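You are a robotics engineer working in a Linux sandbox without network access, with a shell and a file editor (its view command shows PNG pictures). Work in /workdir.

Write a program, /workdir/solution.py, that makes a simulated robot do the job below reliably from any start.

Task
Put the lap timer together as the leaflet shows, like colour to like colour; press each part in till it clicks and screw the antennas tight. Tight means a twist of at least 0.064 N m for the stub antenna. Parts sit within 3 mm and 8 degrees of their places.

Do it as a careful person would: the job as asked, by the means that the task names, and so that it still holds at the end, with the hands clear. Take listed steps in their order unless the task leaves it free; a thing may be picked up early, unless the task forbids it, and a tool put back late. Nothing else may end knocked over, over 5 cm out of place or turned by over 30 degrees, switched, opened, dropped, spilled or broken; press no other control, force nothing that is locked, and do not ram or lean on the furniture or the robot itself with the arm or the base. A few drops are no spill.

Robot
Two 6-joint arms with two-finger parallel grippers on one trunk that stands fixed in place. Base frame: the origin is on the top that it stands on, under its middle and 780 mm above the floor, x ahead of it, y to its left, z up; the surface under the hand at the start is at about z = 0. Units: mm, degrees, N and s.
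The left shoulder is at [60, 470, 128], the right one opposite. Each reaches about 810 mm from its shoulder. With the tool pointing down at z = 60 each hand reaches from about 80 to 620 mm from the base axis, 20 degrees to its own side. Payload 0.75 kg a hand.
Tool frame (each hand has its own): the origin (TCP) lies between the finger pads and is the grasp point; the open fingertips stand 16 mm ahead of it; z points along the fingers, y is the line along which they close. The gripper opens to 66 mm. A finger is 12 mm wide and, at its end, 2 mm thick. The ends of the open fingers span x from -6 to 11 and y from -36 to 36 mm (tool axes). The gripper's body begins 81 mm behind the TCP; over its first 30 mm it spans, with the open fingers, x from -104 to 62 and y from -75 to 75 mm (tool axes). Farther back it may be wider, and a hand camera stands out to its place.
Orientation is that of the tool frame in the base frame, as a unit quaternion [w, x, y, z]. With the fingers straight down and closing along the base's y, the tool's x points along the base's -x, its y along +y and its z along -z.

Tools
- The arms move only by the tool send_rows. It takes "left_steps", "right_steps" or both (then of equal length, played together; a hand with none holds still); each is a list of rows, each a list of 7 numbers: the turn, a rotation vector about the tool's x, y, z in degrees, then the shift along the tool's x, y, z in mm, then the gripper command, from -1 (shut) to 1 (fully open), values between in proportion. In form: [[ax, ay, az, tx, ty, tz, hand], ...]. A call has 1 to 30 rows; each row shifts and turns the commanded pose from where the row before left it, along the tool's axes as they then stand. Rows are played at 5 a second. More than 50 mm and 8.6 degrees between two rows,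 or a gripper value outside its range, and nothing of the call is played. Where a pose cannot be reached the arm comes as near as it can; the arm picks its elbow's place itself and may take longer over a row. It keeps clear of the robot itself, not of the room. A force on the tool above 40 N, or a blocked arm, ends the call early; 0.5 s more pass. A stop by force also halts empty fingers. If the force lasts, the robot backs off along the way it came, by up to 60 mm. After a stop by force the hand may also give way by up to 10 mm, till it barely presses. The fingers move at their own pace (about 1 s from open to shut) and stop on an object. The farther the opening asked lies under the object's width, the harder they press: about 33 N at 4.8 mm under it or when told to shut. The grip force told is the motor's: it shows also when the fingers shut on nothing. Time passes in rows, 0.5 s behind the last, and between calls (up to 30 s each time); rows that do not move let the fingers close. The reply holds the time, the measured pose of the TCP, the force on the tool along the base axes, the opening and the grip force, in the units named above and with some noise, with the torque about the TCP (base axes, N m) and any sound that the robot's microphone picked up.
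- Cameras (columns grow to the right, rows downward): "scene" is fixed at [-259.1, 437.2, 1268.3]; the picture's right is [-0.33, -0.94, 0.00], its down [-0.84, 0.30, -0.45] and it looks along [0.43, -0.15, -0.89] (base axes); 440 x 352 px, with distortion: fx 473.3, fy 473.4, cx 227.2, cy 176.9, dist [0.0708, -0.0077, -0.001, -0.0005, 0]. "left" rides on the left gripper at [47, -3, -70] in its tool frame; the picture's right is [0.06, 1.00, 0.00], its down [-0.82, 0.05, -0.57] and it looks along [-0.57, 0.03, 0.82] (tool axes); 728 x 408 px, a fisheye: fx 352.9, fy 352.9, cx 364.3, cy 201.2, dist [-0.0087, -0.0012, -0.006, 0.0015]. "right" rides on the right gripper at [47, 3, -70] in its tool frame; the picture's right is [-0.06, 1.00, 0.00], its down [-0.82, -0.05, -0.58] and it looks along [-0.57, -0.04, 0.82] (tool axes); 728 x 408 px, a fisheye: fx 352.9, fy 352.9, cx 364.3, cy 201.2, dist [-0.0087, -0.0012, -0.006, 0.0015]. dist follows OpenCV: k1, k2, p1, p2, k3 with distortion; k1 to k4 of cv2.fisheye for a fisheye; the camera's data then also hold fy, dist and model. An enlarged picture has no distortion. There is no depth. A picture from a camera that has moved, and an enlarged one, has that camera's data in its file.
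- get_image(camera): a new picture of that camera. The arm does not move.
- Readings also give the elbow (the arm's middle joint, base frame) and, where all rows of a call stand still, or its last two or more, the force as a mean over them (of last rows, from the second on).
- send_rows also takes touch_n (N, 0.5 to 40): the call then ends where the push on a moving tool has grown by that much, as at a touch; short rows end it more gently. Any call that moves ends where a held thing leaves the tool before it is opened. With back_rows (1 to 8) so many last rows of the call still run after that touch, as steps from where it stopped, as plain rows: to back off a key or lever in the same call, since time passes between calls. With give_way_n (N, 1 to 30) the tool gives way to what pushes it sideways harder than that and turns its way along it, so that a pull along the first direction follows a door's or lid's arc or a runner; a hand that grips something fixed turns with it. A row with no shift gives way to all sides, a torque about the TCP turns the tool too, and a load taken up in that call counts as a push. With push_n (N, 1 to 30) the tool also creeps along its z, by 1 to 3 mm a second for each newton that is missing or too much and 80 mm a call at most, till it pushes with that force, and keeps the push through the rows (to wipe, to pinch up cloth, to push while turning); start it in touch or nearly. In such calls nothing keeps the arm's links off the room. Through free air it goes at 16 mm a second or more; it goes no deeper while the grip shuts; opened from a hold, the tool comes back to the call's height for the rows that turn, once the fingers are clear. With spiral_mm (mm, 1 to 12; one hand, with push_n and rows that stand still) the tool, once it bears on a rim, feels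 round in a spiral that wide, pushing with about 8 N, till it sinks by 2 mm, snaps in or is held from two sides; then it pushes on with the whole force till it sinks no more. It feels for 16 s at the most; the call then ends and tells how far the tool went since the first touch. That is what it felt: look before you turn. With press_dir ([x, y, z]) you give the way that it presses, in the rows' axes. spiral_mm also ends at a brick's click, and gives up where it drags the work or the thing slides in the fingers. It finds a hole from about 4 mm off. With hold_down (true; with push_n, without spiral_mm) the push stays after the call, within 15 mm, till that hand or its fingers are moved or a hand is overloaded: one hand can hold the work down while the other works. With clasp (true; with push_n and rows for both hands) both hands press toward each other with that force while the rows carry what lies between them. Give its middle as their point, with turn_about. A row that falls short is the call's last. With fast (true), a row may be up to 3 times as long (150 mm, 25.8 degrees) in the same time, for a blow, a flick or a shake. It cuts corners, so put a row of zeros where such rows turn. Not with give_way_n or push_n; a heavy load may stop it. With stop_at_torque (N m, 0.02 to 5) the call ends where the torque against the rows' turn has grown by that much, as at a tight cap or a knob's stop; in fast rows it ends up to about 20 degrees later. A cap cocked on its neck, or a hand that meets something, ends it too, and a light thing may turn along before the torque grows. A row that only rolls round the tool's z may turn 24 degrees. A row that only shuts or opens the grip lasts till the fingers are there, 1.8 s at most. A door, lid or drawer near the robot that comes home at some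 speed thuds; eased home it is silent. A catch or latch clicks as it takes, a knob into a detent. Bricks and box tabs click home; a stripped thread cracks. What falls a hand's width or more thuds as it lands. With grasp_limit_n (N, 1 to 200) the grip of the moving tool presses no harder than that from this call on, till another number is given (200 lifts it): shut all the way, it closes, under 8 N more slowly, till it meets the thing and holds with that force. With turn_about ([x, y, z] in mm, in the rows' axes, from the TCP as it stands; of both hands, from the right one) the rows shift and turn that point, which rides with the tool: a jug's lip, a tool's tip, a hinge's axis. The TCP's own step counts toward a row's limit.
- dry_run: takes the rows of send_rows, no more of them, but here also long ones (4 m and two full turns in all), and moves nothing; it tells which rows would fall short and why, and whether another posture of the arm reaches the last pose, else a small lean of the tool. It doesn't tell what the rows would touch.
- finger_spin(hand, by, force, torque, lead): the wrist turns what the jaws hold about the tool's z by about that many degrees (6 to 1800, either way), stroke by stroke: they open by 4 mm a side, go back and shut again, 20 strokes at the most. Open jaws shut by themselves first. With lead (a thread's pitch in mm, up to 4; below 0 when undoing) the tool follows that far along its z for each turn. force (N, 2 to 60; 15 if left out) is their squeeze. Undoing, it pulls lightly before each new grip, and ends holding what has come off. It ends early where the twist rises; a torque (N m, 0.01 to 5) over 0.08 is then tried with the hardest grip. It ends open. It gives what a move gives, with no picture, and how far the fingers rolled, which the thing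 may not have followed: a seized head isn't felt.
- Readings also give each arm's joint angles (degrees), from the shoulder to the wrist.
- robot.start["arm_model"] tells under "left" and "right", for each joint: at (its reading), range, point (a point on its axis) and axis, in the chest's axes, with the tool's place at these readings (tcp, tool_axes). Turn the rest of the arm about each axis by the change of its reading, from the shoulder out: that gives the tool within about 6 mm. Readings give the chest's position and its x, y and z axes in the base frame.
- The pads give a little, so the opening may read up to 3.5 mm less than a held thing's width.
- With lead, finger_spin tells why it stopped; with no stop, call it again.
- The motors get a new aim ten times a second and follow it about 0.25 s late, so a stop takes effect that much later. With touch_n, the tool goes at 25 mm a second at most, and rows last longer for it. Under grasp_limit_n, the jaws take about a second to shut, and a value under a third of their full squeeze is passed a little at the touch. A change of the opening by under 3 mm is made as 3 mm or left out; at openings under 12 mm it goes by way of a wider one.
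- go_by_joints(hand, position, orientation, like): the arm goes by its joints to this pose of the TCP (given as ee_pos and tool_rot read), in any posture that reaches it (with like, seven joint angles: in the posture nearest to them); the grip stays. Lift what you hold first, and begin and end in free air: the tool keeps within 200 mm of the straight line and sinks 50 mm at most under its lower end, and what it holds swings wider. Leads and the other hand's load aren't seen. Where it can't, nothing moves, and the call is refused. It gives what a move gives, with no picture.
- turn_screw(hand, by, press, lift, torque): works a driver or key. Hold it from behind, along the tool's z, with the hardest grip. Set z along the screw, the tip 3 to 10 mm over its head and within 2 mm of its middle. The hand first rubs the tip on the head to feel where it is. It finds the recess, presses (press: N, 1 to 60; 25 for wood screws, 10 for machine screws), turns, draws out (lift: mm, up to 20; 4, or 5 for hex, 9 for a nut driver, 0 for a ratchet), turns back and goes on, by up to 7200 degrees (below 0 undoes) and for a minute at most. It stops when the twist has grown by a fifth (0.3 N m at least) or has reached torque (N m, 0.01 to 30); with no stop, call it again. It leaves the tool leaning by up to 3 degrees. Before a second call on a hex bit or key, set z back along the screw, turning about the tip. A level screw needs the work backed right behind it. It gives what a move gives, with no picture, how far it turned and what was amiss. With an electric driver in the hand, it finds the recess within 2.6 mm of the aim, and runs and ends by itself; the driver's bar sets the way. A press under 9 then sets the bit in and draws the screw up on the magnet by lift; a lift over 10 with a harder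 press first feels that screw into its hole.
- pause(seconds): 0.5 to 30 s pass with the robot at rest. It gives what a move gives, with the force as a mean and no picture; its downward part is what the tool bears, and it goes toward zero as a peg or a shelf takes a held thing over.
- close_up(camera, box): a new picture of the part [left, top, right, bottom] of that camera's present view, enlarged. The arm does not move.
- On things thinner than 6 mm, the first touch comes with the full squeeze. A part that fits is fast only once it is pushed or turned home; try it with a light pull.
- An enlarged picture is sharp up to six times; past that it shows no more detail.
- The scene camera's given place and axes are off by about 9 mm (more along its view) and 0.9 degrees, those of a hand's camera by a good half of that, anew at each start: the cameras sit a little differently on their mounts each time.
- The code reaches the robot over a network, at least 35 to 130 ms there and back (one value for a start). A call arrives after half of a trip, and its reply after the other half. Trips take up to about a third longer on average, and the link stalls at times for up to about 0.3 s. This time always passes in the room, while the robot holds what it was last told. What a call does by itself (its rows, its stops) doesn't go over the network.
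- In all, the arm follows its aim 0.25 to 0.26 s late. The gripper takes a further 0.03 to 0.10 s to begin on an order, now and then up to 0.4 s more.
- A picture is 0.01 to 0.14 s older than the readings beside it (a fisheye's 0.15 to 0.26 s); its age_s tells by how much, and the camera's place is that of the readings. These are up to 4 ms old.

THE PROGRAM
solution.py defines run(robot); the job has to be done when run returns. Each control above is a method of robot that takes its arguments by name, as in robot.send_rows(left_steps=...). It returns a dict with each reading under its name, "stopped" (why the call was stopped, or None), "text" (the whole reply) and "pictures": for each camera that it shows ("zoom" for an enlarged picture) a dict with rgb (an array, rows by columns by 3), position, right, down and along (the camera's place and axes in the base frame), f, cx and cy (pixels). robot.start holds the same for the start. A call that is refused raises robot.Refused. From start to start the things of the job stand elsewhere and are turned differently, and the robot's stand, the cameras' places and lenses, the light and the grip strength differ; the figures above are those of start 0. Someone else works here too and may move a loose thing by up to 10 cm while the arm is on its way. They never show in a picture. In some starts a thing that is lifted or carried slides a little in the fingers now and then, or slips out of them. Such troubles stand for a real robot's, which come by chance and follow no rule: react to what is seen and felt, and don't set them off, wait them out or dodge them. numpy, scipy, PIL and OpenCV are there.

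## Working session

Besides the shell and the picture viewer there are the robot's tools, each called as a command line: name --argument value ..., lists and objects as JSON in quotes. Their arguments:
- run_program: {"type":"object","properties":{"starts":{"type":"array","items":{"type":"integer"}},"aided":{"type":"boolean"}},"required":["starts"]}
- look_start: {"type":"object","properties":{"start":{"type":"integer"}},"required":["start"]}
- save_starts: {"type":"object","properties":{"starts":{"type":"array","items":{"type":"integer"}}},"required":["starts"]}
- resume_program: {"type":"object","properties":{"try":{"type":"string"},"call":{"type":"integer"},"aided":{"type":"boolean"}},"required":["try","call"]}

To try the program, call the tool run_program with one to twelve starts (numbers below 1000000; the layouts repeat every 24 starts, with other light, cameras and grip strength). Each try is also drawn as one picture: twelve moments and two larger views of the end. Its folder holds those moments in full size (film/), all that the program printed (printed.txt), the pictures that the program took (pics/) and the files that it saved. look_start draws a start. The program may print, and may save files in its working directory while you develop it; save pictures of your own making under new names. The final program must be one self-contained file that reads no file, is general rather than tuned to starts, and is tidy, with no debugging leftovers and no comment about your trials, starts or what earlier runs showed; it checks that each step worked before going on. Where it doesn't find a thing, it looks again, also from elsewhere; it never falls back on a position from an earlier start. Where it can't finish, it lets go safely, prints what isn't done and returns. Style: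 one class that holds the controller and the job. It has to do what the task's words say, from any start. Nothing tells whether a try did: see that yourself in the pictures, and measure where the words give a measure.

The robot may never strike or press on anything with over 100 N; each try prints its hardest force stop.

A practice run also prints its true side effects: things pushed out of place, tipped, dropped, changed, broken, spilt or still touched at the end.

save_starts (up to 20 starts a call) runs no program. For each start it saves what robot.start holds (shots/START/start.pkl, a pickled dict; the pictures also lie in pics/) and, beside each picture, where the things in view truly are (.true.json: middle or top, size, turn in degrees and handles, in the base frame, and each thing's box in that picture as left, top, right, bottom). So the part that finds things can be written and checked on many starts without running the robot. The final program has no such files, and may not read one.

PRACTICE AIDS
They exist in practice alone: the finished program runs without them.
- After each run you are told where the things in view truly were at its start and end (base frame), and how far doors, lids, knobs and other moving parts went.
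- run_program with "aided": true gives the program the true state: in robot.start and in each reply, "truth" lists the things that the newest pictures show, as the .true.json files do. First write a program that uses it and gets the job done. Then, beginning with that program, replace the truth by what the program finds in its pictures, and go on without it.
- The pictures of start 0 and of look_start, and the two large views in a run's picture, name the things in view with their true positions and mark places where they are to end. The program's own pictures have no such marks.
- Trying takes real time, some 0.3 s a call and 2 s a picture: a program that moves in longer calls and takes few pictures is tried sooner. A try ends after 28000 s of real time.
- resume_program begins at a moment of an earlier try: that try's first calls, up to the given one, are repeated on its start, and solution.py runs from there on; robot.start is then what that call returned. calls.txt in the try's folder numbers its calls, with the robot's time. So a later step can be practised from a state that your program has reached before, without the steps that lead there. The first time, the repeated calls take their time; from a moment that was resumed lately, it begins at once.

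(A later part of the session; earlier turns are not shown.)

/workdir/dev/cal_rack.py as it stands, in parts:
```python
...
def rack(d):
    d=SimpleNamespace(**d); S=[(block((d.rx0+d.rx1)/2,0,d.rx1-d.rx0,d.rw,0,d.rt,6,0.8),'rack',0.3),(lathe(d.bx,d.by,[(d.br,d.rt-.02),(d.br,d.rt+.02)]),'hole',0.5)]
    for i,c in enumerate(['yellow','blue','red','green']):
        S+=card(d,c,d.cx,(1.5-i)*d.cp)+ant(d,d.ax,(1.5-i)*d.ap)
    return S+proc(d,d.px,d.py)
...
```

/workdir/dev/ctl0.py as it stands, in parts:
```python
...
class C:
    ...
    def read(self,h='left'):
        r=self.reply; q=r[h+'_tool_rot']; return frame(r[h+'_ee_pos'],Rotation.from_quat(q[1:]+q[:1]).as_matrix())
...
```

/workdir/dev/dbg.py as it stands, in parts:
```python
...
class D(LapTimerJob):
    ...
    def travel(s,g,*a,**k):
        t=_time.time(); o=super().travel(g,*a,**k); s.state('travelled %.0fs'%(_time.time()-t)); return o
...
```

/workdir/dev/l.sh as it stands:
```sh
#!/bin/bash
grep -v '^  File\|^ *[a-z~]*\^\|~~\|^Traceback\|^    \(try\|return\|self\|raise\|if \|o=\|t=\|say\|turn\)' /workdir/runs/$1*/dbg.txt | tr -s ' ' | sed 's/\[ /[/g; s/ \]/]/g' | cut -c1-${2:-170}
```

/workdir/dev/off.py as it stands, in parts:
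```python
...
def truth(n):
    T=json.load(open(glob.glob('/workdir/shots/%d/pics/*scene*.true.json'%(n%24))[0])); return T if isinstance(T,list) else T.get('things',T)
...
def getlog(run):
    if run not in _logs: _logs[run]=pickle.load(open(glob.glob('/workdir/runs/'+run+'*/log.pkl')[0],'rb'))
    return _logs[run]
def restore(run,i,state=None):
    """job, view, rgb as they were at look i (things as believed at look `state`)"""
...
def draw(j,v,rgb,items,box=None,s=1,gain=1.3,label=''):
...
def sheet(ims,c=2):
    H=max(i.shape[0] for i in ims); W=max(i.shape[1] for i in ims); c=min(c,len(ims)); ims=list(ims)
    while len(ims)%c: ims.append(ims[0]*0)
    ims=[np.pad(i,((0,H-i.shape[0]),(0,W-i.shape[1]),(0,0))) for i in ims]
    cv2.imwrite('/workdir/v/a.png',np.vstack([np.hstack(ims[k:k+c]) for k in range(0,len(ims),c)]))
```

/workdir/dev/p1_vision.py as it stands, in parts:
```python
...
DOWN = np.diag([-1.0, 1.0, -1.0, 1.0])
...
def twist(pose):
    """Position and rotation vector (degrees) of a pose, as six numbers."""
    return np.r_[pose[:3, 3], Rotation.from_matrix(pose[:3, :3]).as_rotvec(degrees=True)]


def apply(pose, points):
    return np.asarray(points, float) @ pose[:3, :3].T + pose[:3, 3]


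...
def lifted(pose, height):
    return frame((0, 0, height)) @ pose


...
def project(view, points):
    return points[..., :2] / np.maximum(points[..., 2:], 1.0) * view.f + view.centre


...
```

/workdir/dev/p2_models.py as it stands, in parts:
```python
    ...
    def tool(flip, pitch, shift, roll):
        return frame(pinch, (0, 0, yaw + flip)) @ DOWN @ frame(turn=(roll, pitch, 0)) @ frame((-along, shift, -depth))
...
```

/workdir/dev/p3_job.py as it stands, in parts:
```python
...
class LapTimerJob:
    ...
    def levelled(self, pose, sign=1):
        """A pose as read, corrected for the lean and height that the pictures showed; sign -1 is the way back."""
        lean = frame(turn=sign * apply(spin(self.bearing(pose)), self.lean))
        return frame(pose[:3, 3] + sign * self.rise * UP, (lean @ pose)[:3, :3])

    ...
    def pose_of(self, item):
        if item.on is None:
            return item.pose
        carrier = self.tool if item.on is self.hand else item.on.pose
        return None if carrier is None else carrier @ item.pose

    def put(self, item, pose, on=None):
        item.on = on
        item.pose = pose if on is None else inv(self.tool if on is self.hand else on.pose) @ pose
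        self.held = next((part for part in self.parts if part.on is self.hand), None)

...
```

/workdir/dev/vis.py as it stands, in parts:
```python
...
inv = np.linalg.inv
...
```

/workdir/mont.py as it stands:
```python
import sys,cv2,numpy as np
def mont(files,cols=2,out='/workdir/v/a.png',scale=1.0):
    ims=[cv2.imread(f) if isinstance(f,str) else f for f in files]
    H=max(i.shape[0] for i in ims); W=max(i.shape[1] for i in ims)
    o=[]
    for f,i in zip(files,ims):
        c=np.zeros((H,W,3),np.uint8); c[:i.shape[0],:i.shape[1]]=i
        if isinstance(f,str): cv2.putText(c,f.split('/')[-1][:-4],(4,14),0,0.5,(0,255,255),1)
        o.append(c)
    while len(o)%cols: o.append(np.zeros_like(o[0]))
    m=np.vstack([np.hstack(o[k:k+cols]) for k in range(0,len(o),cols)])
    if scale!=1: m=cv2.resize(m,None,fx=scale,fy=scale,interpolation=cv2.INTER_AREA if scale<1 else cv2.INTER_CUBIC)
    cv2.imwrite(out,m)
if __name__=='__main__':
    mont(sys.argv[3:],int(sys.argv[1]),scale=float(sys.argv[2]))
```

View /workdir/v/a.png

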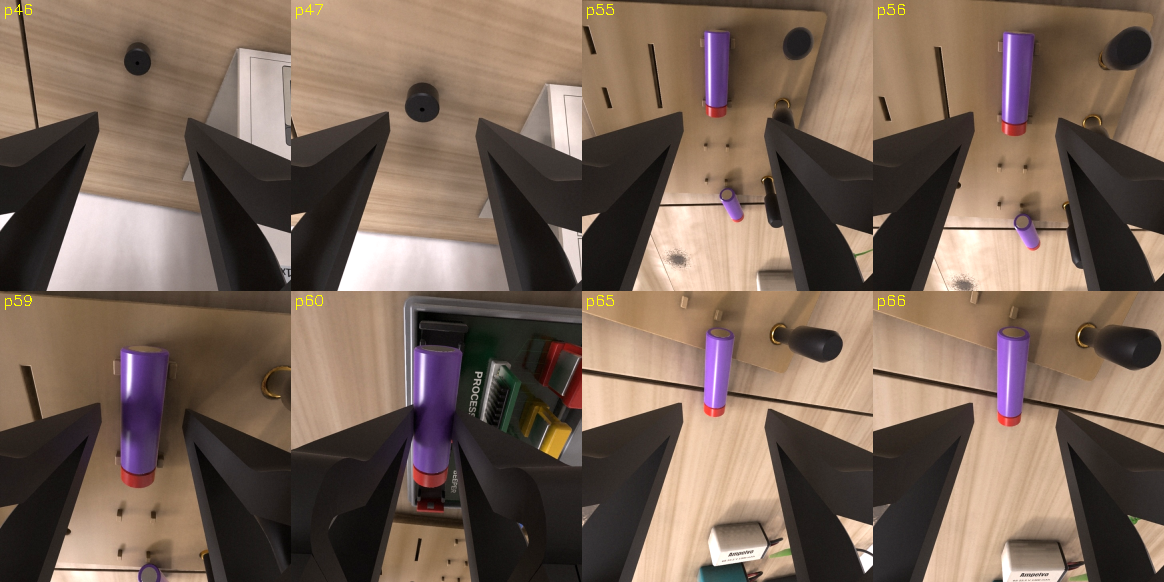

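View /workdir/runs/033_start36/film.png

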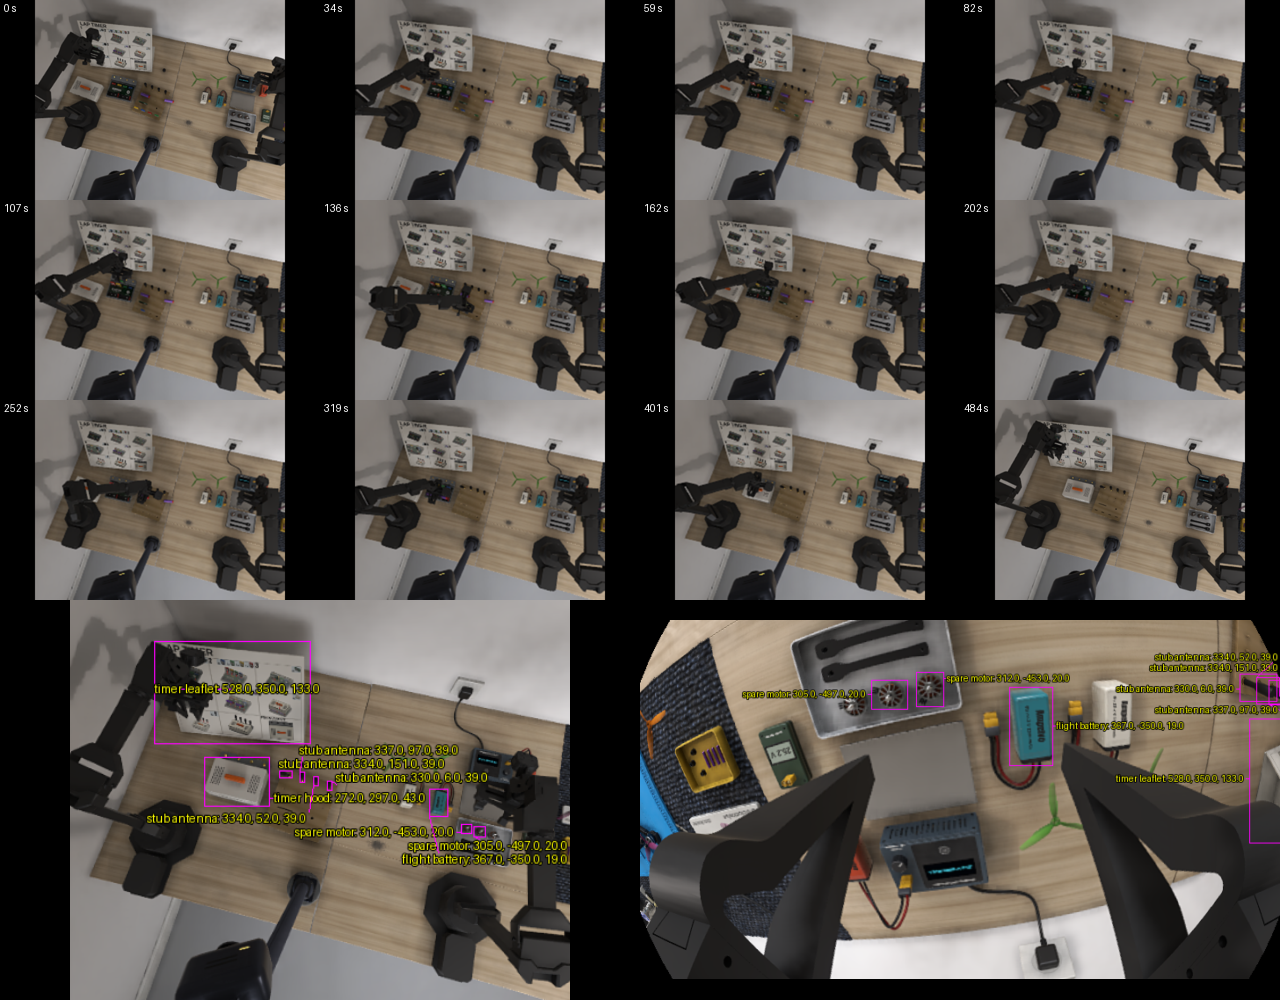

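```bash
cd /workdir/dev; python3 - <<'E'
from off import *
for n in range(24):
    T=truth(n)
    print(n,[(np.round(t['centre']).astype(int).tolist(),t.get('tilt')) for t in T if 'antenna' in t['name']])
E
cd /workdir; dev/l.sh 033_start36 | sed -n '1,/===== beeper/p' | grep -v 'base\|held\|peck' | head -70
```

```text
0 [([369, 137, 39], 0), ([368, 91, 39], 0), ([367, 45, 39], 0), ([366, -1, 39], 0)]
1 [([320, 152, 39], 0), ([319, 106, 39], 0), ([318, 60, 39], 0), ([316, 14, 39], 0)]
2 [([352, 135, 39], 0), ([347, 89, 39], 0), ([343, 44, 39], 0), ([338, -2, 39], 0)]
3 [([353, 134, 39], 0), ([353, 88, 39], 0), ([353, 42, 39], 0), ([353, -4, 39], 0)]
4 [([353, 134, 39], 0), ([353, 88, 39], 0), ([353, 42, 39], 0), ([353, -4, 39], 0)]
5 [([409, 141, 39], 0), ([406, 95, 39], 0), ([403, 49, 39], 0), ([400, 3, 39], 0)]
6 [([353, 134, 39], 0), ([353, 88, 39], 0), ([353, 42, 39], 0), ([353, -4, 39], 0)]
7 [([321, 149, 39], 0), ([318, 103, 39], 0), ([316, 57, 39], 0), ([313, 11, 39], 0)]
8 [([353, 134, 39], 0), ([353, 88, 39], 0), ([353, 42, 39], 0), ([353, -4, 39], 0)]
9 [([362, 143, 39], 0), ([364, 97, 39], 0), ([366, 51, 39], 0), ([368, 5, 39], 0)]
10 [([379, 138, 39], 0), ([374, 92, 39], 0), ([370, 47, 39], 0), ([365, 1, 39], 0)]
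11 [([386, 153, 39], 0), ([384, 107, 39], 0), ([382, 61, 39], 0), ([380, 15, 39], 0)]
12 [([350, 137, 39], 0), ([345, 91, 39], 0), ([340, 45, 39], 0), ([334, 0, 39], 0)]
13 [([370, 147, 39], 0), ([370, 101, 39], 0), ([371, 55, 39], 0), ([372, 9, 39], 0)]
14 [([353, 134, 39], 0), ([353, 88, 39], 0), ([353, 42, 39], 0), ([353, -4, 39], 0)]
15 [([353, 134, 39], 0), ([353, 88, 39], 0), ([353, 42, 39], 0), ([353, -4, 39], 0)]
16 [([340, 152, 39], 0), ([341, 106, 39], 0), ([342, 60, 39], 0), ([343, 14, 39], 0)]
17 [([353, 134, 39], 0), ([353, 88, 39], 0), ([353, 42, 39], 0), ([353, -4, 39], 0)]
18 [([326, 134, 39], 0), ([325, 88, 39], 0), ([324, 42, 39], 0), ([324, -4, 39], 0)]
19 [([403, 134, 39], 0), ([403, 88, 39], 0), ([403, 42, 39], 0), ([403, -4, 39], 0)]
20 [([313, 161, 39], 0), ([314, 115, 39], 0), ([314, 69, 39], 0), ([315, 23, 39], 0)]
21 [([363, 149, 39], 0), ([365, 103, 39], 0), ([368, 58, 39], 0), ([370, 12, 39], 0)]
22 [([424, 150, 39], 0), ([422, 104, 39], 0), ([420, 58, 39], 0), ([418, 12, 39], 0)]
23 [([306, 149, 39], 0), ([309, 104, 39], 0), ([312, 58, 39], 0), ([315, 12, 39], 0)]
mount 0.98 [2.4 2.4 -4.7 0.2 -0.5 -0.5]
 p1 seek rack 0.75 [277.7 78.3 1.4 0.4 0.6 -3.4] 5s
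 p1 rack 0.69 438 [278.9 78.7 -3.3] lean [-2.7 -1.4] rise -0.5 
 p2 rack 0.79 401 [270. 84.6 -4.] lean [-2.7 -2.2] rise -1.1 
 ! call 7 ['left hand out of reach, approached as far as the arm can: row 5 (row 5: joint 5 at its end (1 is at the shoulder); short by 4.0 mm and 0.0 degrees)']
 p3 rack 0.54 517 [270. 84.6 -4.] lean [-2. -2.7] rise 0.2 FAILED
 p4 rack 0.54 340 [270. 84.6 -4.] lean [-1.6 -1.3] rise 1.6 FAILED
 p4 seek beeper 0.44 [323.9 239.6 38.8 -0.1 89.9 0.1] 0s
 p4 seek beeper 1.00 [495.4 68.8 0.8 0.1 0.3 0.1] 0s
 p4 seek beeper 1.00 [492.4 67.3 -0.9 0.1 -0.2 0.] 0s
 p4 seek beeper 1.00 [507.7 56.1 -0. -0.1 0. 0.] 0s
 p4 seek cell 0.79 [301.7 126.9 22.6 0.4 0.1 -2.9] 0s
 p4 seek cell 0.93 [291.4 132.1 23.7 0.5 -0.2 -3.9] 0s
 p4 seek cell 0.87 [288.9 126.9 22.4 0.8 0.2 -3.4] 0s
 p4 seek cell 0.00 None 0s
 p4 seek cell 0.00 None 0s
 p4 seek cell 0.00 None 0s
 p4 seek cell 0.71 [299.9 -26.7 7. 0.4 0.1 13.7] 0s
 p4 seek cell 0.00 None 0s
 p4 seek hood 0.96 [228.3 494.4 1.5 0.7 -0.6 176.7] 0s
 p4 seek hood 0.67 [221.4 504.8 -0. 1.5 -3.8 176.4] 0s
 p4 seek hood 0.00 None 0s
 p4 seek hood 0.00 None 0s
room [array([350., 646., 92.]), array([430., 344., 12.])]
===== red card #10 p5
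 grip cost 4 tool [190.6 67. 48. 0. 0. -4.] open 42 0.1s
 travelled 6s #11 t 22.3 tool [196.7 64.8 112.5 -2.4 -1.3 -3.8] F [0.13, -1.51, 3.02] T [0.23, -0.01, 0.0] w 42.0 elb 337.2
 p5 rack 0.81 415 [267.4 85.7 -4.1] lean [-2.1 -1.7] rise 0.4 
 p5 sight 0.95 191 [-79. -23. 4.7 0. 0.1 -0.1]
 p6 rack 0.75 349 [267.3 85.8 -4.6] lean [-2. -1.8] rise 0.4 
 p6 sight 0.95 254 [-78.9 -23. 4.5 0.1 0.2 -0.1]
 p7 rack 0.83 294 [267.1 85.8 -4.6] lean [-1.9 -1.8] rise 0.4 
 p7 sight 0.96 319 [-78.8 -22.9 4.6 0.2 0.1 0.1]
 grip #18 t 29.1 tool [187.3 68.8 46.9 -0.1 -0.2 -5.4] F [0.03, 0.04, 4.29] T [0.11, 0.01, -0.02] w 24.9 elb 315.0
 travelled 9s #22 t 35.7 tool [311.3 342.1 93.5 -1.1 0.6 3.9] F [1.02, 0.19, 2.72] T [0.03, 0.21, 0.05] w 24.9 elb 460.2
 before #35 t 49.6 tool [316.8 351.4 59.5 0.1 -0.7 1.2] F [-2.0, 1.4, 5.8] T [-0.01, -0.07, 0.04] w 24.9 elb 451.8
 ! call 36 ['heard: snap', "stopped in row 12: touch"]
 pushed #37 t 54.4 tool [314.1 352.2 53.9 0.2 -0.6 1.5] F [-0.41, 0.4, -3.66] T [-0.21, -0.27, 0.07] w 24.9 elb 451.9
 seat 1.00 208 [18.4 57.1 12. 0.5 2.1 -0.8] off 0.7
===== yellow card #41 p13
 grip cost 2 tool [194.9 160.9 48. 0. 0. -4.6] open 42 0.1s
 travelled 3s #42 t 62.2 tool [197.1 162.8 107.4 -0.3 -2. -4.7] F [-1.83, 4.77, -1.61] T [-0.23, 0.01, 0.02] w 41.7 elb 409.9
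 p13 rack 0.76 392 [271.2 85.9 -4.5] lean [-2.3 -1.7] rise 0.7 
 p13 sight 0.99 199 [-79.1 69. 5. 0. 0.2 -0.1]
 p14 rack 0.78 414 [270.4 85.8 -4.7] lean [-2.1 -1.8] rise 0.7 
 p14 sight 0.99 252 [-79.1 69.1 4.9 0.1 0.4 -0.1]
 p15 rack 0.81 381 [269.8 85.7 -4.9] lean [-1.9 -1.8] rise 0.4 
 p15 sight 0.95 324 [-79. 69.1 4.8 0.1 0.4 0.1]
 grip #49 t 69.0 tool [198.7 160.9 45.8 0.3 0.1 -4.8] F [-0.08, 0.71, 3.24] T [0.08, -0.01, -0.03] w 24.9 elb 378.0
 travelled 7s #53 t 74.8 tool [314.5 316.4 94.6 -0.1 0.5 2.7] F [0.67, -1.09, 3.28] T [0.06, 0.22, 0.04] w 24.9 elb 451.1
 before #61 t 82.1 tool [315.4 315.2 59.2 0.1 -0.9 3.] F [0.5, -1.7, 6.4] T [0.02, 0.22, 0.1] w 24.9 elb 440.0
 ! call 62 ['heard: snap', "stopped in row 13: touch"]
 pushed #63 t 87.2 tool [315.4 314.9 52.5 -0.5 -1.6 2.7] F [-0.53, 0.64, -0.6] T [-0.14, -0.18, 0.01] w 24.9 elb 440.2
 seat 1.00 213 [18.4 19. 11.7 0.2 0.4 -0.1] off 0.4
===== green card #67 p21
 grip cost 17 tool [187.8 23.4 47.6 0.5 12. -4.9] open 42 0.1s
 travelled 4s #68 t 95.0 tool [201.7 23.3 106.2 -0.1 10.3 -5.1] F [-2.83, 7.36, -1.6] T [-0.16, -0.14, 0.04] w 41.7 elb 289.0
 p21 rack 0.73 376 [264.9 86. -4.5] lean [-2.1 -2.1] rise 0.5 
 p21 sight 1.00 166 [-78.8 -68.9 4.9 -0. -0.3 -0.2]
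 p22 rack 0.72 334 [264.4 86.1 -4.6] lean [-1.9 -2.3] rise 0.3 
 p22 sight 0.94 214 [-78.7 -68.9 4.6 0. -0.2 -0.1]
 p23 rack 0.85 325 [264.6 86.7 -4.5] lean [-1.5 -2.7] rise 1.1 
 p23 sight 0.89 279 [-78.7 -68.9 4.4 0. -0.1 -0.4]
 grip #75 t 101.6 tool [182.2 23.3 46.7 0.2 11.4 -4.9] F [-0.4, 1.83, 3.01] T [-0.09, -0.03, 0.0] w 24.9 elb 274.0
 travelled 9s #79 t 108.3 tool [318.9 276.4 94.9 0. 13.4 3.4] F [1.13, -0.59, 2.76] T [0.05, 0.19, -0.01] w 24.9 elb 418.0
 before #92 t 121.5 tool [316.8 276.6 61.7 -0.5 11.5 2.9] F [0.7, -1.2, 3.2] T [0.09, 0.23, 0.02] w 24.9 elb 412.0
 ! call 93 ['heard: snap', "stopped in row 16: touch"]
 pushed #94 t 127.2 tool [314. 278.9 53.7 -0.4 11.5 3.] F [-2.39, 0.53, -4.7] T [-0.23, -0.28, 0.0] w 24.9 elb 412.2
 seat 0.97 175 [18.7 -19. 11.9 0.4 -0.5 0.8] off 0.6
===== blue card #98 p29
```

```bash
cd /workdir/dev; python3 - <<'E'
from off import *
ims=[]
log=getlog('033_start36')
for i in range(len(log)):
    if i>56: break
    j,v,rgb=restore('033_start36',i,max(i,2) if i<3 else None)
    a=j.antennas[0]; p=j.pose_of(a)
    if p is None: continue
    c=project(v,apply(inv(v.camera)@p,(0,0,35))); z=apply(inv(v.camera)@p,(0,0,35))[2]
    if z<20 or (c<0).any() or (c>v.size).any(): continue
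    r=int(v.f*70/z); x,y=int(c[0]-r),int(c[1]-r)
    im=draw(j,v,rgb,[a]); im=np.pad(im,((400,400),(400,400),(0,0)))[y+400:y+400+2*r,x+400:x+400+2*r]
    im=cv2.resize(im,(230,230),interpolation=cv2.INTER_CUBIC); cv2.putText(im,'p%d'%i,(3,14),0,0.5,(0,255,255),1); ims.append(im)
print(len(ims)); sheet(ims[:20],5)
E
```

```text
23
```

View /workdir/v/a.png

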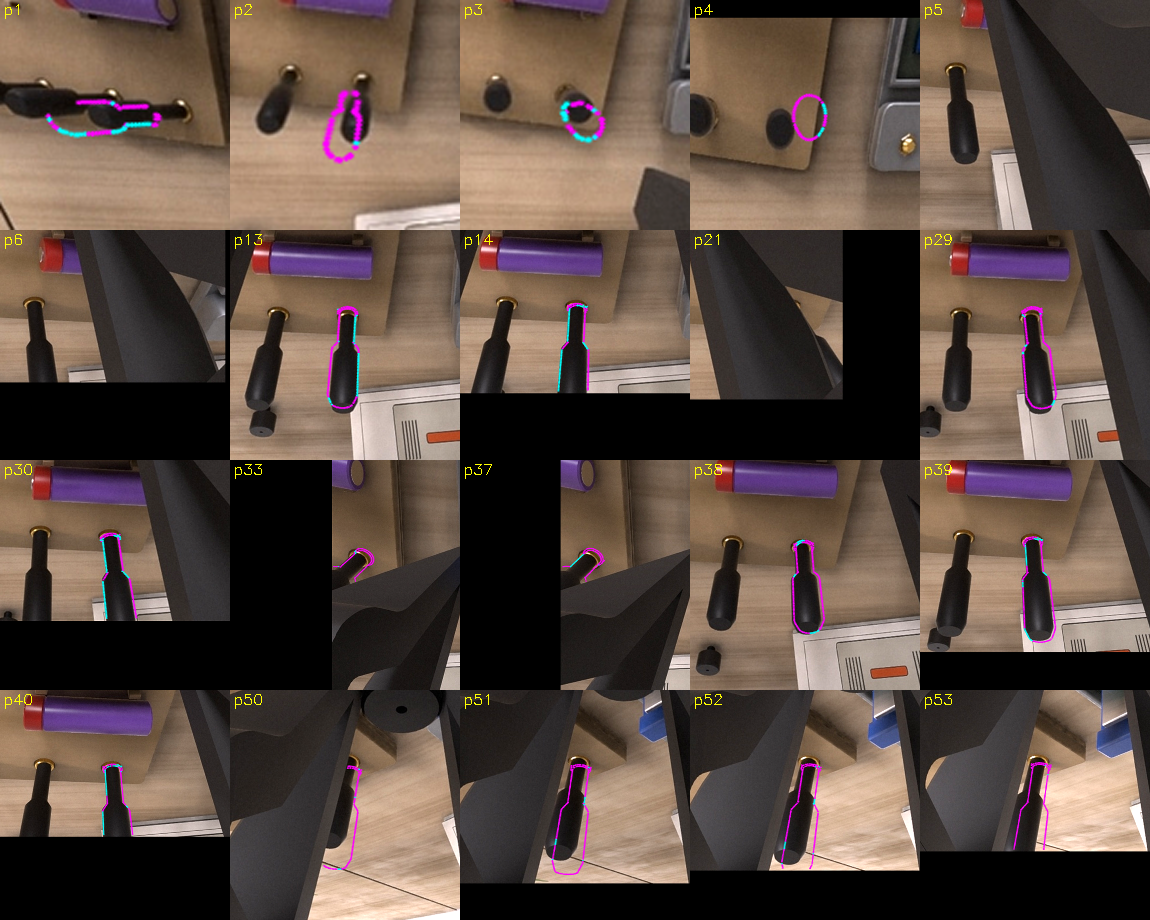

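```bash
cd /workdir; sed -n '168,176p' runs/033_start36/calls.txt | cut -c1-400; cd dev; python3 - <<'E'
from off import *
j,v,rgb=restore('033_start36',49,50)
j2,_,_=restore('033_start36',50)
j.put(j.parts[5],j.tool@j2.parts[5].pose,j.hand); j.grip=-1; j.width=20.4
j.read=lifted(j.read,25)
print(twist(j.rack.pose),[j.pose_of(a)[:3,3] for a in j.antennas])
def mv(g,*a,**k): print('move',twist(g@DOWN)); j.read=j.levelled(g,-1)
j.move=mv
j.travel(j2.tool)
E
```

```text
168 218.5 s close_up
169 220.2 s send_rows
170 221.8 s send_rows
171 223.1 s send_rows
172 225.8 s send_rows
173 227.2 s send_rows
174 227.5 s close_up
175 229.4 s send_rows
176 229.5 s close_up
[267.6  84.4   0.    0.    0.   -5. ] [array([352.8, 146.2,   4.5]), array([348.8, 100.4,   4.5]), array([344.8,  54.6,   4.5]), array([340.8,   8.7,   4.5])]
move [495.8  50.4 100.    1.3 -13.   13.2]
move [281.6 250.7 100.   -5.  -10.3 -42.3]
move [281.6 250.7  73.6  -5.  -10.3 -42.3]
```

```bash
cd /workdir; dev/l.sh 033_start46 150 | awk '/===== cell/{c++} c>=1' | head -120
```

```text
===== cell #291 p70
 grip cost 8 tool [197.3 108.1 17.6 -0.9 -1.2 -101.3] open 40 0.4s
 travelled 5s #292 t 359.6 tool [196.6 114.5 93.6 0.2 1.3 -101.2] F [-2.2, 5.89, -1.28] T [-0.19, -0.11, -0.02] w 39.4 elb 373.9
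 p70 seek cell 0.93 [194.9 103.1 7.1 0.6 3.1 171.5] 0s
 grip cost 7 tool [194.9 102.5 18.1 -2. -1.3 -98.4] open 40 0.4s
 travelled 2s #294 t 361.6 tool [194.3 105.4 74. -2.4 -1.4 -98.5] F [0.72, -0.99, 2.94] T [0.2, 0.06, -0.08] w 39.4 elb 367.9
 p71 sight 0.93 343 [195.5 103.3 7.8 0.7 3.3 171.7]
 p72 sight 0.92 406 [195.9 104. 8.7 0.6 2.4 172.]
 p73 sight 0.78 480 [196. 104.6 10. 0.5 1.2 172.2]
 p74 sight 0.79 474 [196. 104.6 9.6 0.5 0.9 172.2]
 grip #309 t 376.2 tool [195.5 103.6 21.3 -1. -0.5 -97.8] F [0.56, -1.22, -0.89] T [-0.18, -0.02, 0.0] w 17.0 elb 340.0
 travelled 10s #312 t 385.0 tool [282. 330.5 83.4 -0.9 1.4 91.9] F [5.53, -3.32, -1.61] T [-0.02, -0.17, -0.05] w 17.0 elb 472.1
 p75 base 0.66 322 [339.5 289. 2.8] lean [2.8 2.] rise 0.1 
 held 0.77 0.77/5 [-2.6 -0. -10.4 -0.6 0.6 -89.7] miss [-5.1 1.1 35.4]
 p76 base 0.73 313 [338.7 289.4 3.] lean [2.8 1.9] rise 0.2 
 held 0.78 0.78/5 [-2.7 -0. -10.3 -0.7 0.7 -89.8] miss [-0.8 -1.4 13.6]
 p77 base 0.71 313 [339.4 289.3 3.1] lean [2.8 1.8] rise 0.1 
 held 0.76 0.76/5 [-2.7 -0. -10.3 -0.7 0.7 -89.9] miss [-0.5 -0.5 6.9]
 peck from [-0.2 -2.5 3.4] #322
 p78 base 0.75 354 [339.6 289.9 3.2] lean [2.6 1.7] rise 0.4 
 held 0.77 0.78/5 [-2.7 -0. -10.3 -0.7 0.7 -89.9] miss [-3.7 0.3 -4.3]
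 peck from [-0.3 -2.1 3.] #332
 p79 base 0.73 355 [340. 290. 3.2] lean [2.6 1.7] rise 0.1 
 held 0.80 0.81/5 [-2.8 -0. -11.1 -1.2 1.2 -89.9] miss [-3.7 0.1 -5.]
 peck from [0.4 -2.4 3.8] #340
 p80 base 0.71 341 [339.8 289.9 3.2] lean [2.6 1.7] rise 0.1 
 held 0.79 0.79/5 [-2.8 -0. -11.1 -1.2 1.2 -89.9] miss [-4.2 0.1 -4.2]
 peck from [-0.9 -2.8 3.8] #346
 p81 base 0.75 349 [339.6 290.1 3.1] lean [2.7 1.7] rise 0.2 
 held 0.80 0.80/5 [-2.8 -0. -11.2 -1.2 1.2 -90.] miss [-4.8 0.1 -4.5]
 peck from [0.9 -2. 4.8] #356
 p82 base 0.73 351 [339.6 290. 3.2] lean [2.6 1.7] rise 0.4 
 held 0.77 0.77/5 [-2.8 -0. -11.1 -1.2 1.2 -89.9] miss [-3.8 0.1 -3.4]
 peck from [0.3 -2.9 4.1] #366
 p83 base 0.72 346 [339.7 289.9 3.1] lean [2.7 1.7] rise 0.6 
 held 0.81 0.81/5 [-2.8 -0. -11. -1. 1. -89.9] miss [-4.3 -0.1 -4.8]
 peck from [1.7 -2. 4.2] #376
 p84 base 0.70 305 [339.6 290.5 3.] lean [2.6 1.7] rise 0.5 
 held 0.85 0.85/5 [-2.8 0. -11.1 -1. 1. -89.9] miss [-1.5 -0.4 -5.1]
 before #380 t 471.6 tool [284.5 328.8 43.6 0.5 -0.8 93.4] F [-4.5, 0.4, -1.0] T [-0.12, -0.2, 0.02] w 17.0 elb 456.1
 ! call 381 ['heard: snap', "stopped in row 16: touch"]
 pushed #382 t 477.2 tool [287.4 330.4 35.4 -0.5 -1. 93.3] F [-1.94, 1.72, -1.01] T [-0.14, -0.18, -0.03] w 17.0 elb 453.0
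 p85 base 0.61 381 [338.3 289.2 2.6] lean [2.9 1.8] rise 0.1 
 seat 0.97 321 [-51.3 38.6 24.9 -0.6 0. 0.3] off 1.4
===== cell #386 p86
 grip cost 2 tool [337.6 410.4 19.8 -0.5 -0.9 -34.7] open 40 0.4s
 travelled 7s #387 t 486.4 tool [338. 409.8 108.7 -0.8 -2. -34.9] F [-5.53, 0.47, -2.09] T [-0.09, -0.2, 0.06] w 39.8 elb 470.1
 p86 seek cell 0.94 [335.8 408.3 4.3 2.2 1.5 59.8] 0s
 grip cost 19 tool [337.1 407.6 15.2 0.4 2.5 -30.2] open 40 0.4s
 travelled 3s #389 t 488.5 tool [340.9 407.6 69.1 0.4 2.2 -30.3] F [-0.16, 0.34, 2.18] T [-0.1, -0.14, 0.0] w 39.8 elb 462.9
 p87 sight 0.96 352 [334.6 409.4 6.6 2.1 1.5 60.2]
 p88 sight 0.93 391 [335.3 410. 6.9 3. 2. 60.5]
 p89 sight 0.86 471 [336. 410.3 7.5 3.1 2. 60.7]
 grip #399 t 498.3 tool [337.7 408.7 18.2 0.6 3.1 -29.5] F [2.53, -0.81, -1.01] T [-0.05, 0.21, 0.04] w 17.0 elb 456.0
 travelled 9s #403 t 504.8 tool [289.8 241.8 83.2 1.1 -2.8 -87.5] F [0.48, -0.6, 2.52] T [0.2, 0.11, -0.06] w 17.0 elb 431.0
 p90 base 0.36 202 [338.3 289.2 2.6] lean [3.6 -0.2] rise 4.4 FAILED
 p90 seek base 0.78 [339.5 289. 5. -1.2 -2.2 2.5] 2s
 p90 base 0.36 202 [341.3 289.7 2.9] lean [3.6 0.1] rise 3.8 
 held 0.64 0.65/13 [-2.6 -0.1 -10.2 0.1 0.1 90.3] miss [-0.7 -5. 34.6]
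 p91 base 0.34 202 [341.3 289.7 2.9] lean [3.6 0.1] rise 3.8 FAILED
 p91 seek base 0.25 [339.6 280.3 5.3 -1.3 -2.2 2.3] 4s
 p91 base 0.34 202 [341.3 289.7 2.9] lean [3.6 0.1] rise 3.8 FAILED
TROUBLE the base is not where it was
===== cell #407 p92
 travelled 11s #408 t 517.0 tool [336.5 288.6 189.6 0.1 2.9 -35.1] F [0.92, -0.7, -4.59] T [-0.17, -0.17, 0.02] w 17.0 elb 450.9
 p92 seek base 0.80 [337. 288. 1.5 0.3 -0. 1.4] 1s
 p92 base 0.76 330 [337.5 287.6 1.4] lean [3. 1.6] rise -0.7 
 p92 rack 0.77 283 [340.9 80.6 -1.5] lean [3.1 1.7] rise -0.7 
 travelled 6s #410 t 521.0 tool [294. 244. 93.4 0.7 -3.5 -88.5] F [0.67, -0.44, 2.84] T [0.13, 0.17, 0.0] w 17.0 elb 436.9
 p93 base 0.47 214 [337.5 287.6 1.4] lean [3.6 0.1] rise 3.8 FAILED
 p93 seek base 0.77 [340. 288.8 4.3 -0.9 -2.1 2.4] 2s
 p93 base 0.47 214 [341. 289.3 2.3] lean [3.6 0.4] rise 3.6 
 held 0.62 0.66/13 [-2.5 -0.1 -10.1 0.3 0.3 90.2] miss [4.6 -3.1 45.2]
 p94 base 0.37 201 [341. 289.3 2.3] lean [3.6 0.4] rise 3.6 FAILED
 p94 seek base 0.07 [344.3 316.9 -2.4 2.4 1.5 -82.2] 2s
 p94 base 0.37 201 [340.7 289.6 1.9] lean [3.4 0.7] rise 3.0 
 held 0.60 0.66/13 [-2.5 -0.1 -10.1 0.3 0.3 90.3] miss [1.4 -1.3 11.4]
 p95 base 0.37 194 [340.7 289.6 1.9] lean [3.4 0.7] rise 3.0 FAILED
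 p95 seek base 0.12 [346. 314.9 1.1 4.5 0.3 -84.6] 2s
 p95 base 0.37 194 [341. 289.7 1.8] lean [3.4 0.8] rise 2.4 
 held 0.52 0.59/13 [-2.5 -0.1 -10.3 0.5 0.5 90.3] miss [0.2 -1.4 5.3]
 peck from [-1. -4.4 4.6] #423
 p96 base 0.36 158 [341. 289.7 1.8] lean [3.4 0.8] rise 2.4 FAILED
 p96 seek base 0.12 [346.4 315.4 1.2 3.8 -0.1 -85.] 1s
 p96 base 0.36 158 [341.4 290.6 1.6] lean [3.3 0.8] rise 2.2 
 held 0.55 0.65/13 [-2.3 -0.3 -10.7 0.5 0.5 90.1] miss [-3. -1.4 -7.4]
 peck from [-1. -2.6 3.8] #433
 p97 base 0.34 188 [341.4 290.6 1.6] lean [3.3 0.8] rise 2.2 FAILED
 p97 seek base 0.12 [346.2 316.4 1.5 3.9 0.3 -85.5] 2s
 p97 base 0.34 188 [341.4 290.6 1.6] lean [3.3 0.8] rise 2.2 FAILED
TROUBLE the base is not where it was
===== cell #437 p98
 travelled 12s #439 t 569.9 tool [340.8 290.7 198.7 -0.3 0.8 -35.] F [-0.46, 0.42, -4.32] T [-0.12, -0.13, -0.01] w 17.0 elb 454.0
 p98 seek base 0.78 [337.3 289.2 0.7 0.3 0.1 0.6] 1s
 p98 base 0.75 345 [337.5 289. 0.6] lean [3.1 1.6] rise -0.9 
 p98 rack 0.76 292 [341.1 80.9 -1.6] lean [3.2 1.6] rise -0.9 
 travelled 5s #441 t 573.9 tool [290.2 246.8 89.9 0.1 -2.9 -89.] F [0.73, -0.28, 2.66] T [0.13, 0.21, 0.02] w 17.0 elb 438.9
 p99 base 0.77 223 [336.5 291.5 1.8] lean [2.7 1.8] rise 0.4 
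 held 0.74 0.74/5 [-2.5 -0. -10.1 0.5 0.5 90.2] miss [5.4 -3.2 40.1]
 p100 base 0.74 204 [336.6 292.4 2.1] lean [2.6 1.9] rise 0.4 
 held 0.65 0.70/13 [-2.5 -0.1 -10.3 0.4 0.4 90.5] miss [0.8 -1.6 14.1]
 p101 base 0.62 193 [336.8 292.5 2.1] lean [2.5 1.9] rise 0.2 
 held 0.57 0.62/13 [-2.4 -0.1 -10.5 0.4 0.4 90.4] miss [-0.1 -0.9 3.7]
 peck from [0.1 -2.8 4.5] #449
 p102 base 0.50 165 [336.8 292.5 2.1] lean [2.5 1.9] rise 0.2 FAILED
 p102 seek base 0.00 None 0s
 p102 base 0.50 165 [337. 293.3 2.2] lean [2.3 1.9] rise -0.3 
 held 0.57 0.65/13 [-2.3 -0.3 -10.8 0.2 0.2 90.] miss [-1. -1.5 -9.]
 before #453 t 588.4 tool [286.5 248.8 39.4 -1.2 -1.1 -87.9] F [-3.2, -1.2, 2.1] T [-0.27, -0.13, 0.1] w 17.0 elb 423.0
 ! call 454 ['heard: snap', "stopped in row 18: touch"]
 pushed #455 t 595.0 tool [286.1 250.1 31.9 -0.8 -2.1 -87.9] F [0.31, 0.27, 3.93] T [0.05, 0.16, 0.01] w 17.0 elb 420.9
 p103 base 0.76 258 [336.3 292.2 1.8] lean [2.6 2.] rise -0.2 
 seat 0.99 270 [-51.4 -38.5 24.5 2.1 -0. 0.1] off 1.1
===== hood #459 p104
 grip cost 1 tool [324.5 526.3 58.3 -2. -0. 1.6] open 40 0.6s
 travelled 5s #460 t 603.9 tool [320.5 527.2 144.1 -3. -1.9 1.6] F [-4.4, -1.46, -2.82] T [0.11, -0.24, -0.01] w 39.8 elb 462.0
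 p104 seek hood 0.77 [323. 529.1 -4. -0.4 -0.1 92.9] 0s
 grip cost 1 tool [323.6 529.4 62. -0.2 -0.3 2.9] open 40 0.6s
 travelled 3s #462 t 606.6 tool [325.2 529.4 120.1 -0.3 0.4 3.1] F [0.5, 0.76, 2.93] T [-0.13, 0.19, 0.01] w 39.8 elb 467.0
 p105 sight 0.91 799 [325.7 529.8 -0.4 0.3 0.6 93.1]
```

```bash
cd /workdir/dev; python3 - <<'E'
from off import *
ims=[]
for i in (77,78,79,84,96,102):
    j,v,rgb=restore('033_start46',i,None)
    j2,_,_=restore('033_start46',i+1)
    j.lean,j.rise=j2.lean,j2.rise; j.base.pose=j2.base.pose; v.camera=j.tool@j.mount
    if j2.held: j.held.pose=j2.held.pose
    print(i,twist(j.read@DOWN),j.reply['left_joint angles'])
    ims.append(draw(j,v,rgb,[j.base,j.held],s=0.6,label='p%d'%i))
sheet(ims,3)
E
```

```text
77 [285.3 327.5  54.7  -1.8   2.3  92.9] [30.1, -7.2, 0.0, 133.7, 3.1, 52.3, 121.2]
78 [282.1 328.7  43.1  -2.6   2.   93.1] [30.3, -6.7, 0.0, 135.9, 3.1, 48.8, 121.4]
79 [282.5 328.8  43.5  -2.7   2.1  93.1] [30.2, -6.7, 0.0, 136.0, 3.3, 48.7, 121.2]
84 [284.5 328.8  43.1  -2.    1.7  93.3] [30.3, -6.0, 0.0, 135.2, 2.6, 49.3, 122.0]
96 [288.4 246.7  38.7  -4.8  -1.5 -88.5] [41.6, 3.5, 0.0, 124.8, 5.6, 50.7, -50.5]
102 [286.5 248.8  39.7  -3.8  -3.1 -87.8] [42.1, 2.1, 0.0, 126.4, 4.7, 48.9, -48.8]
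```

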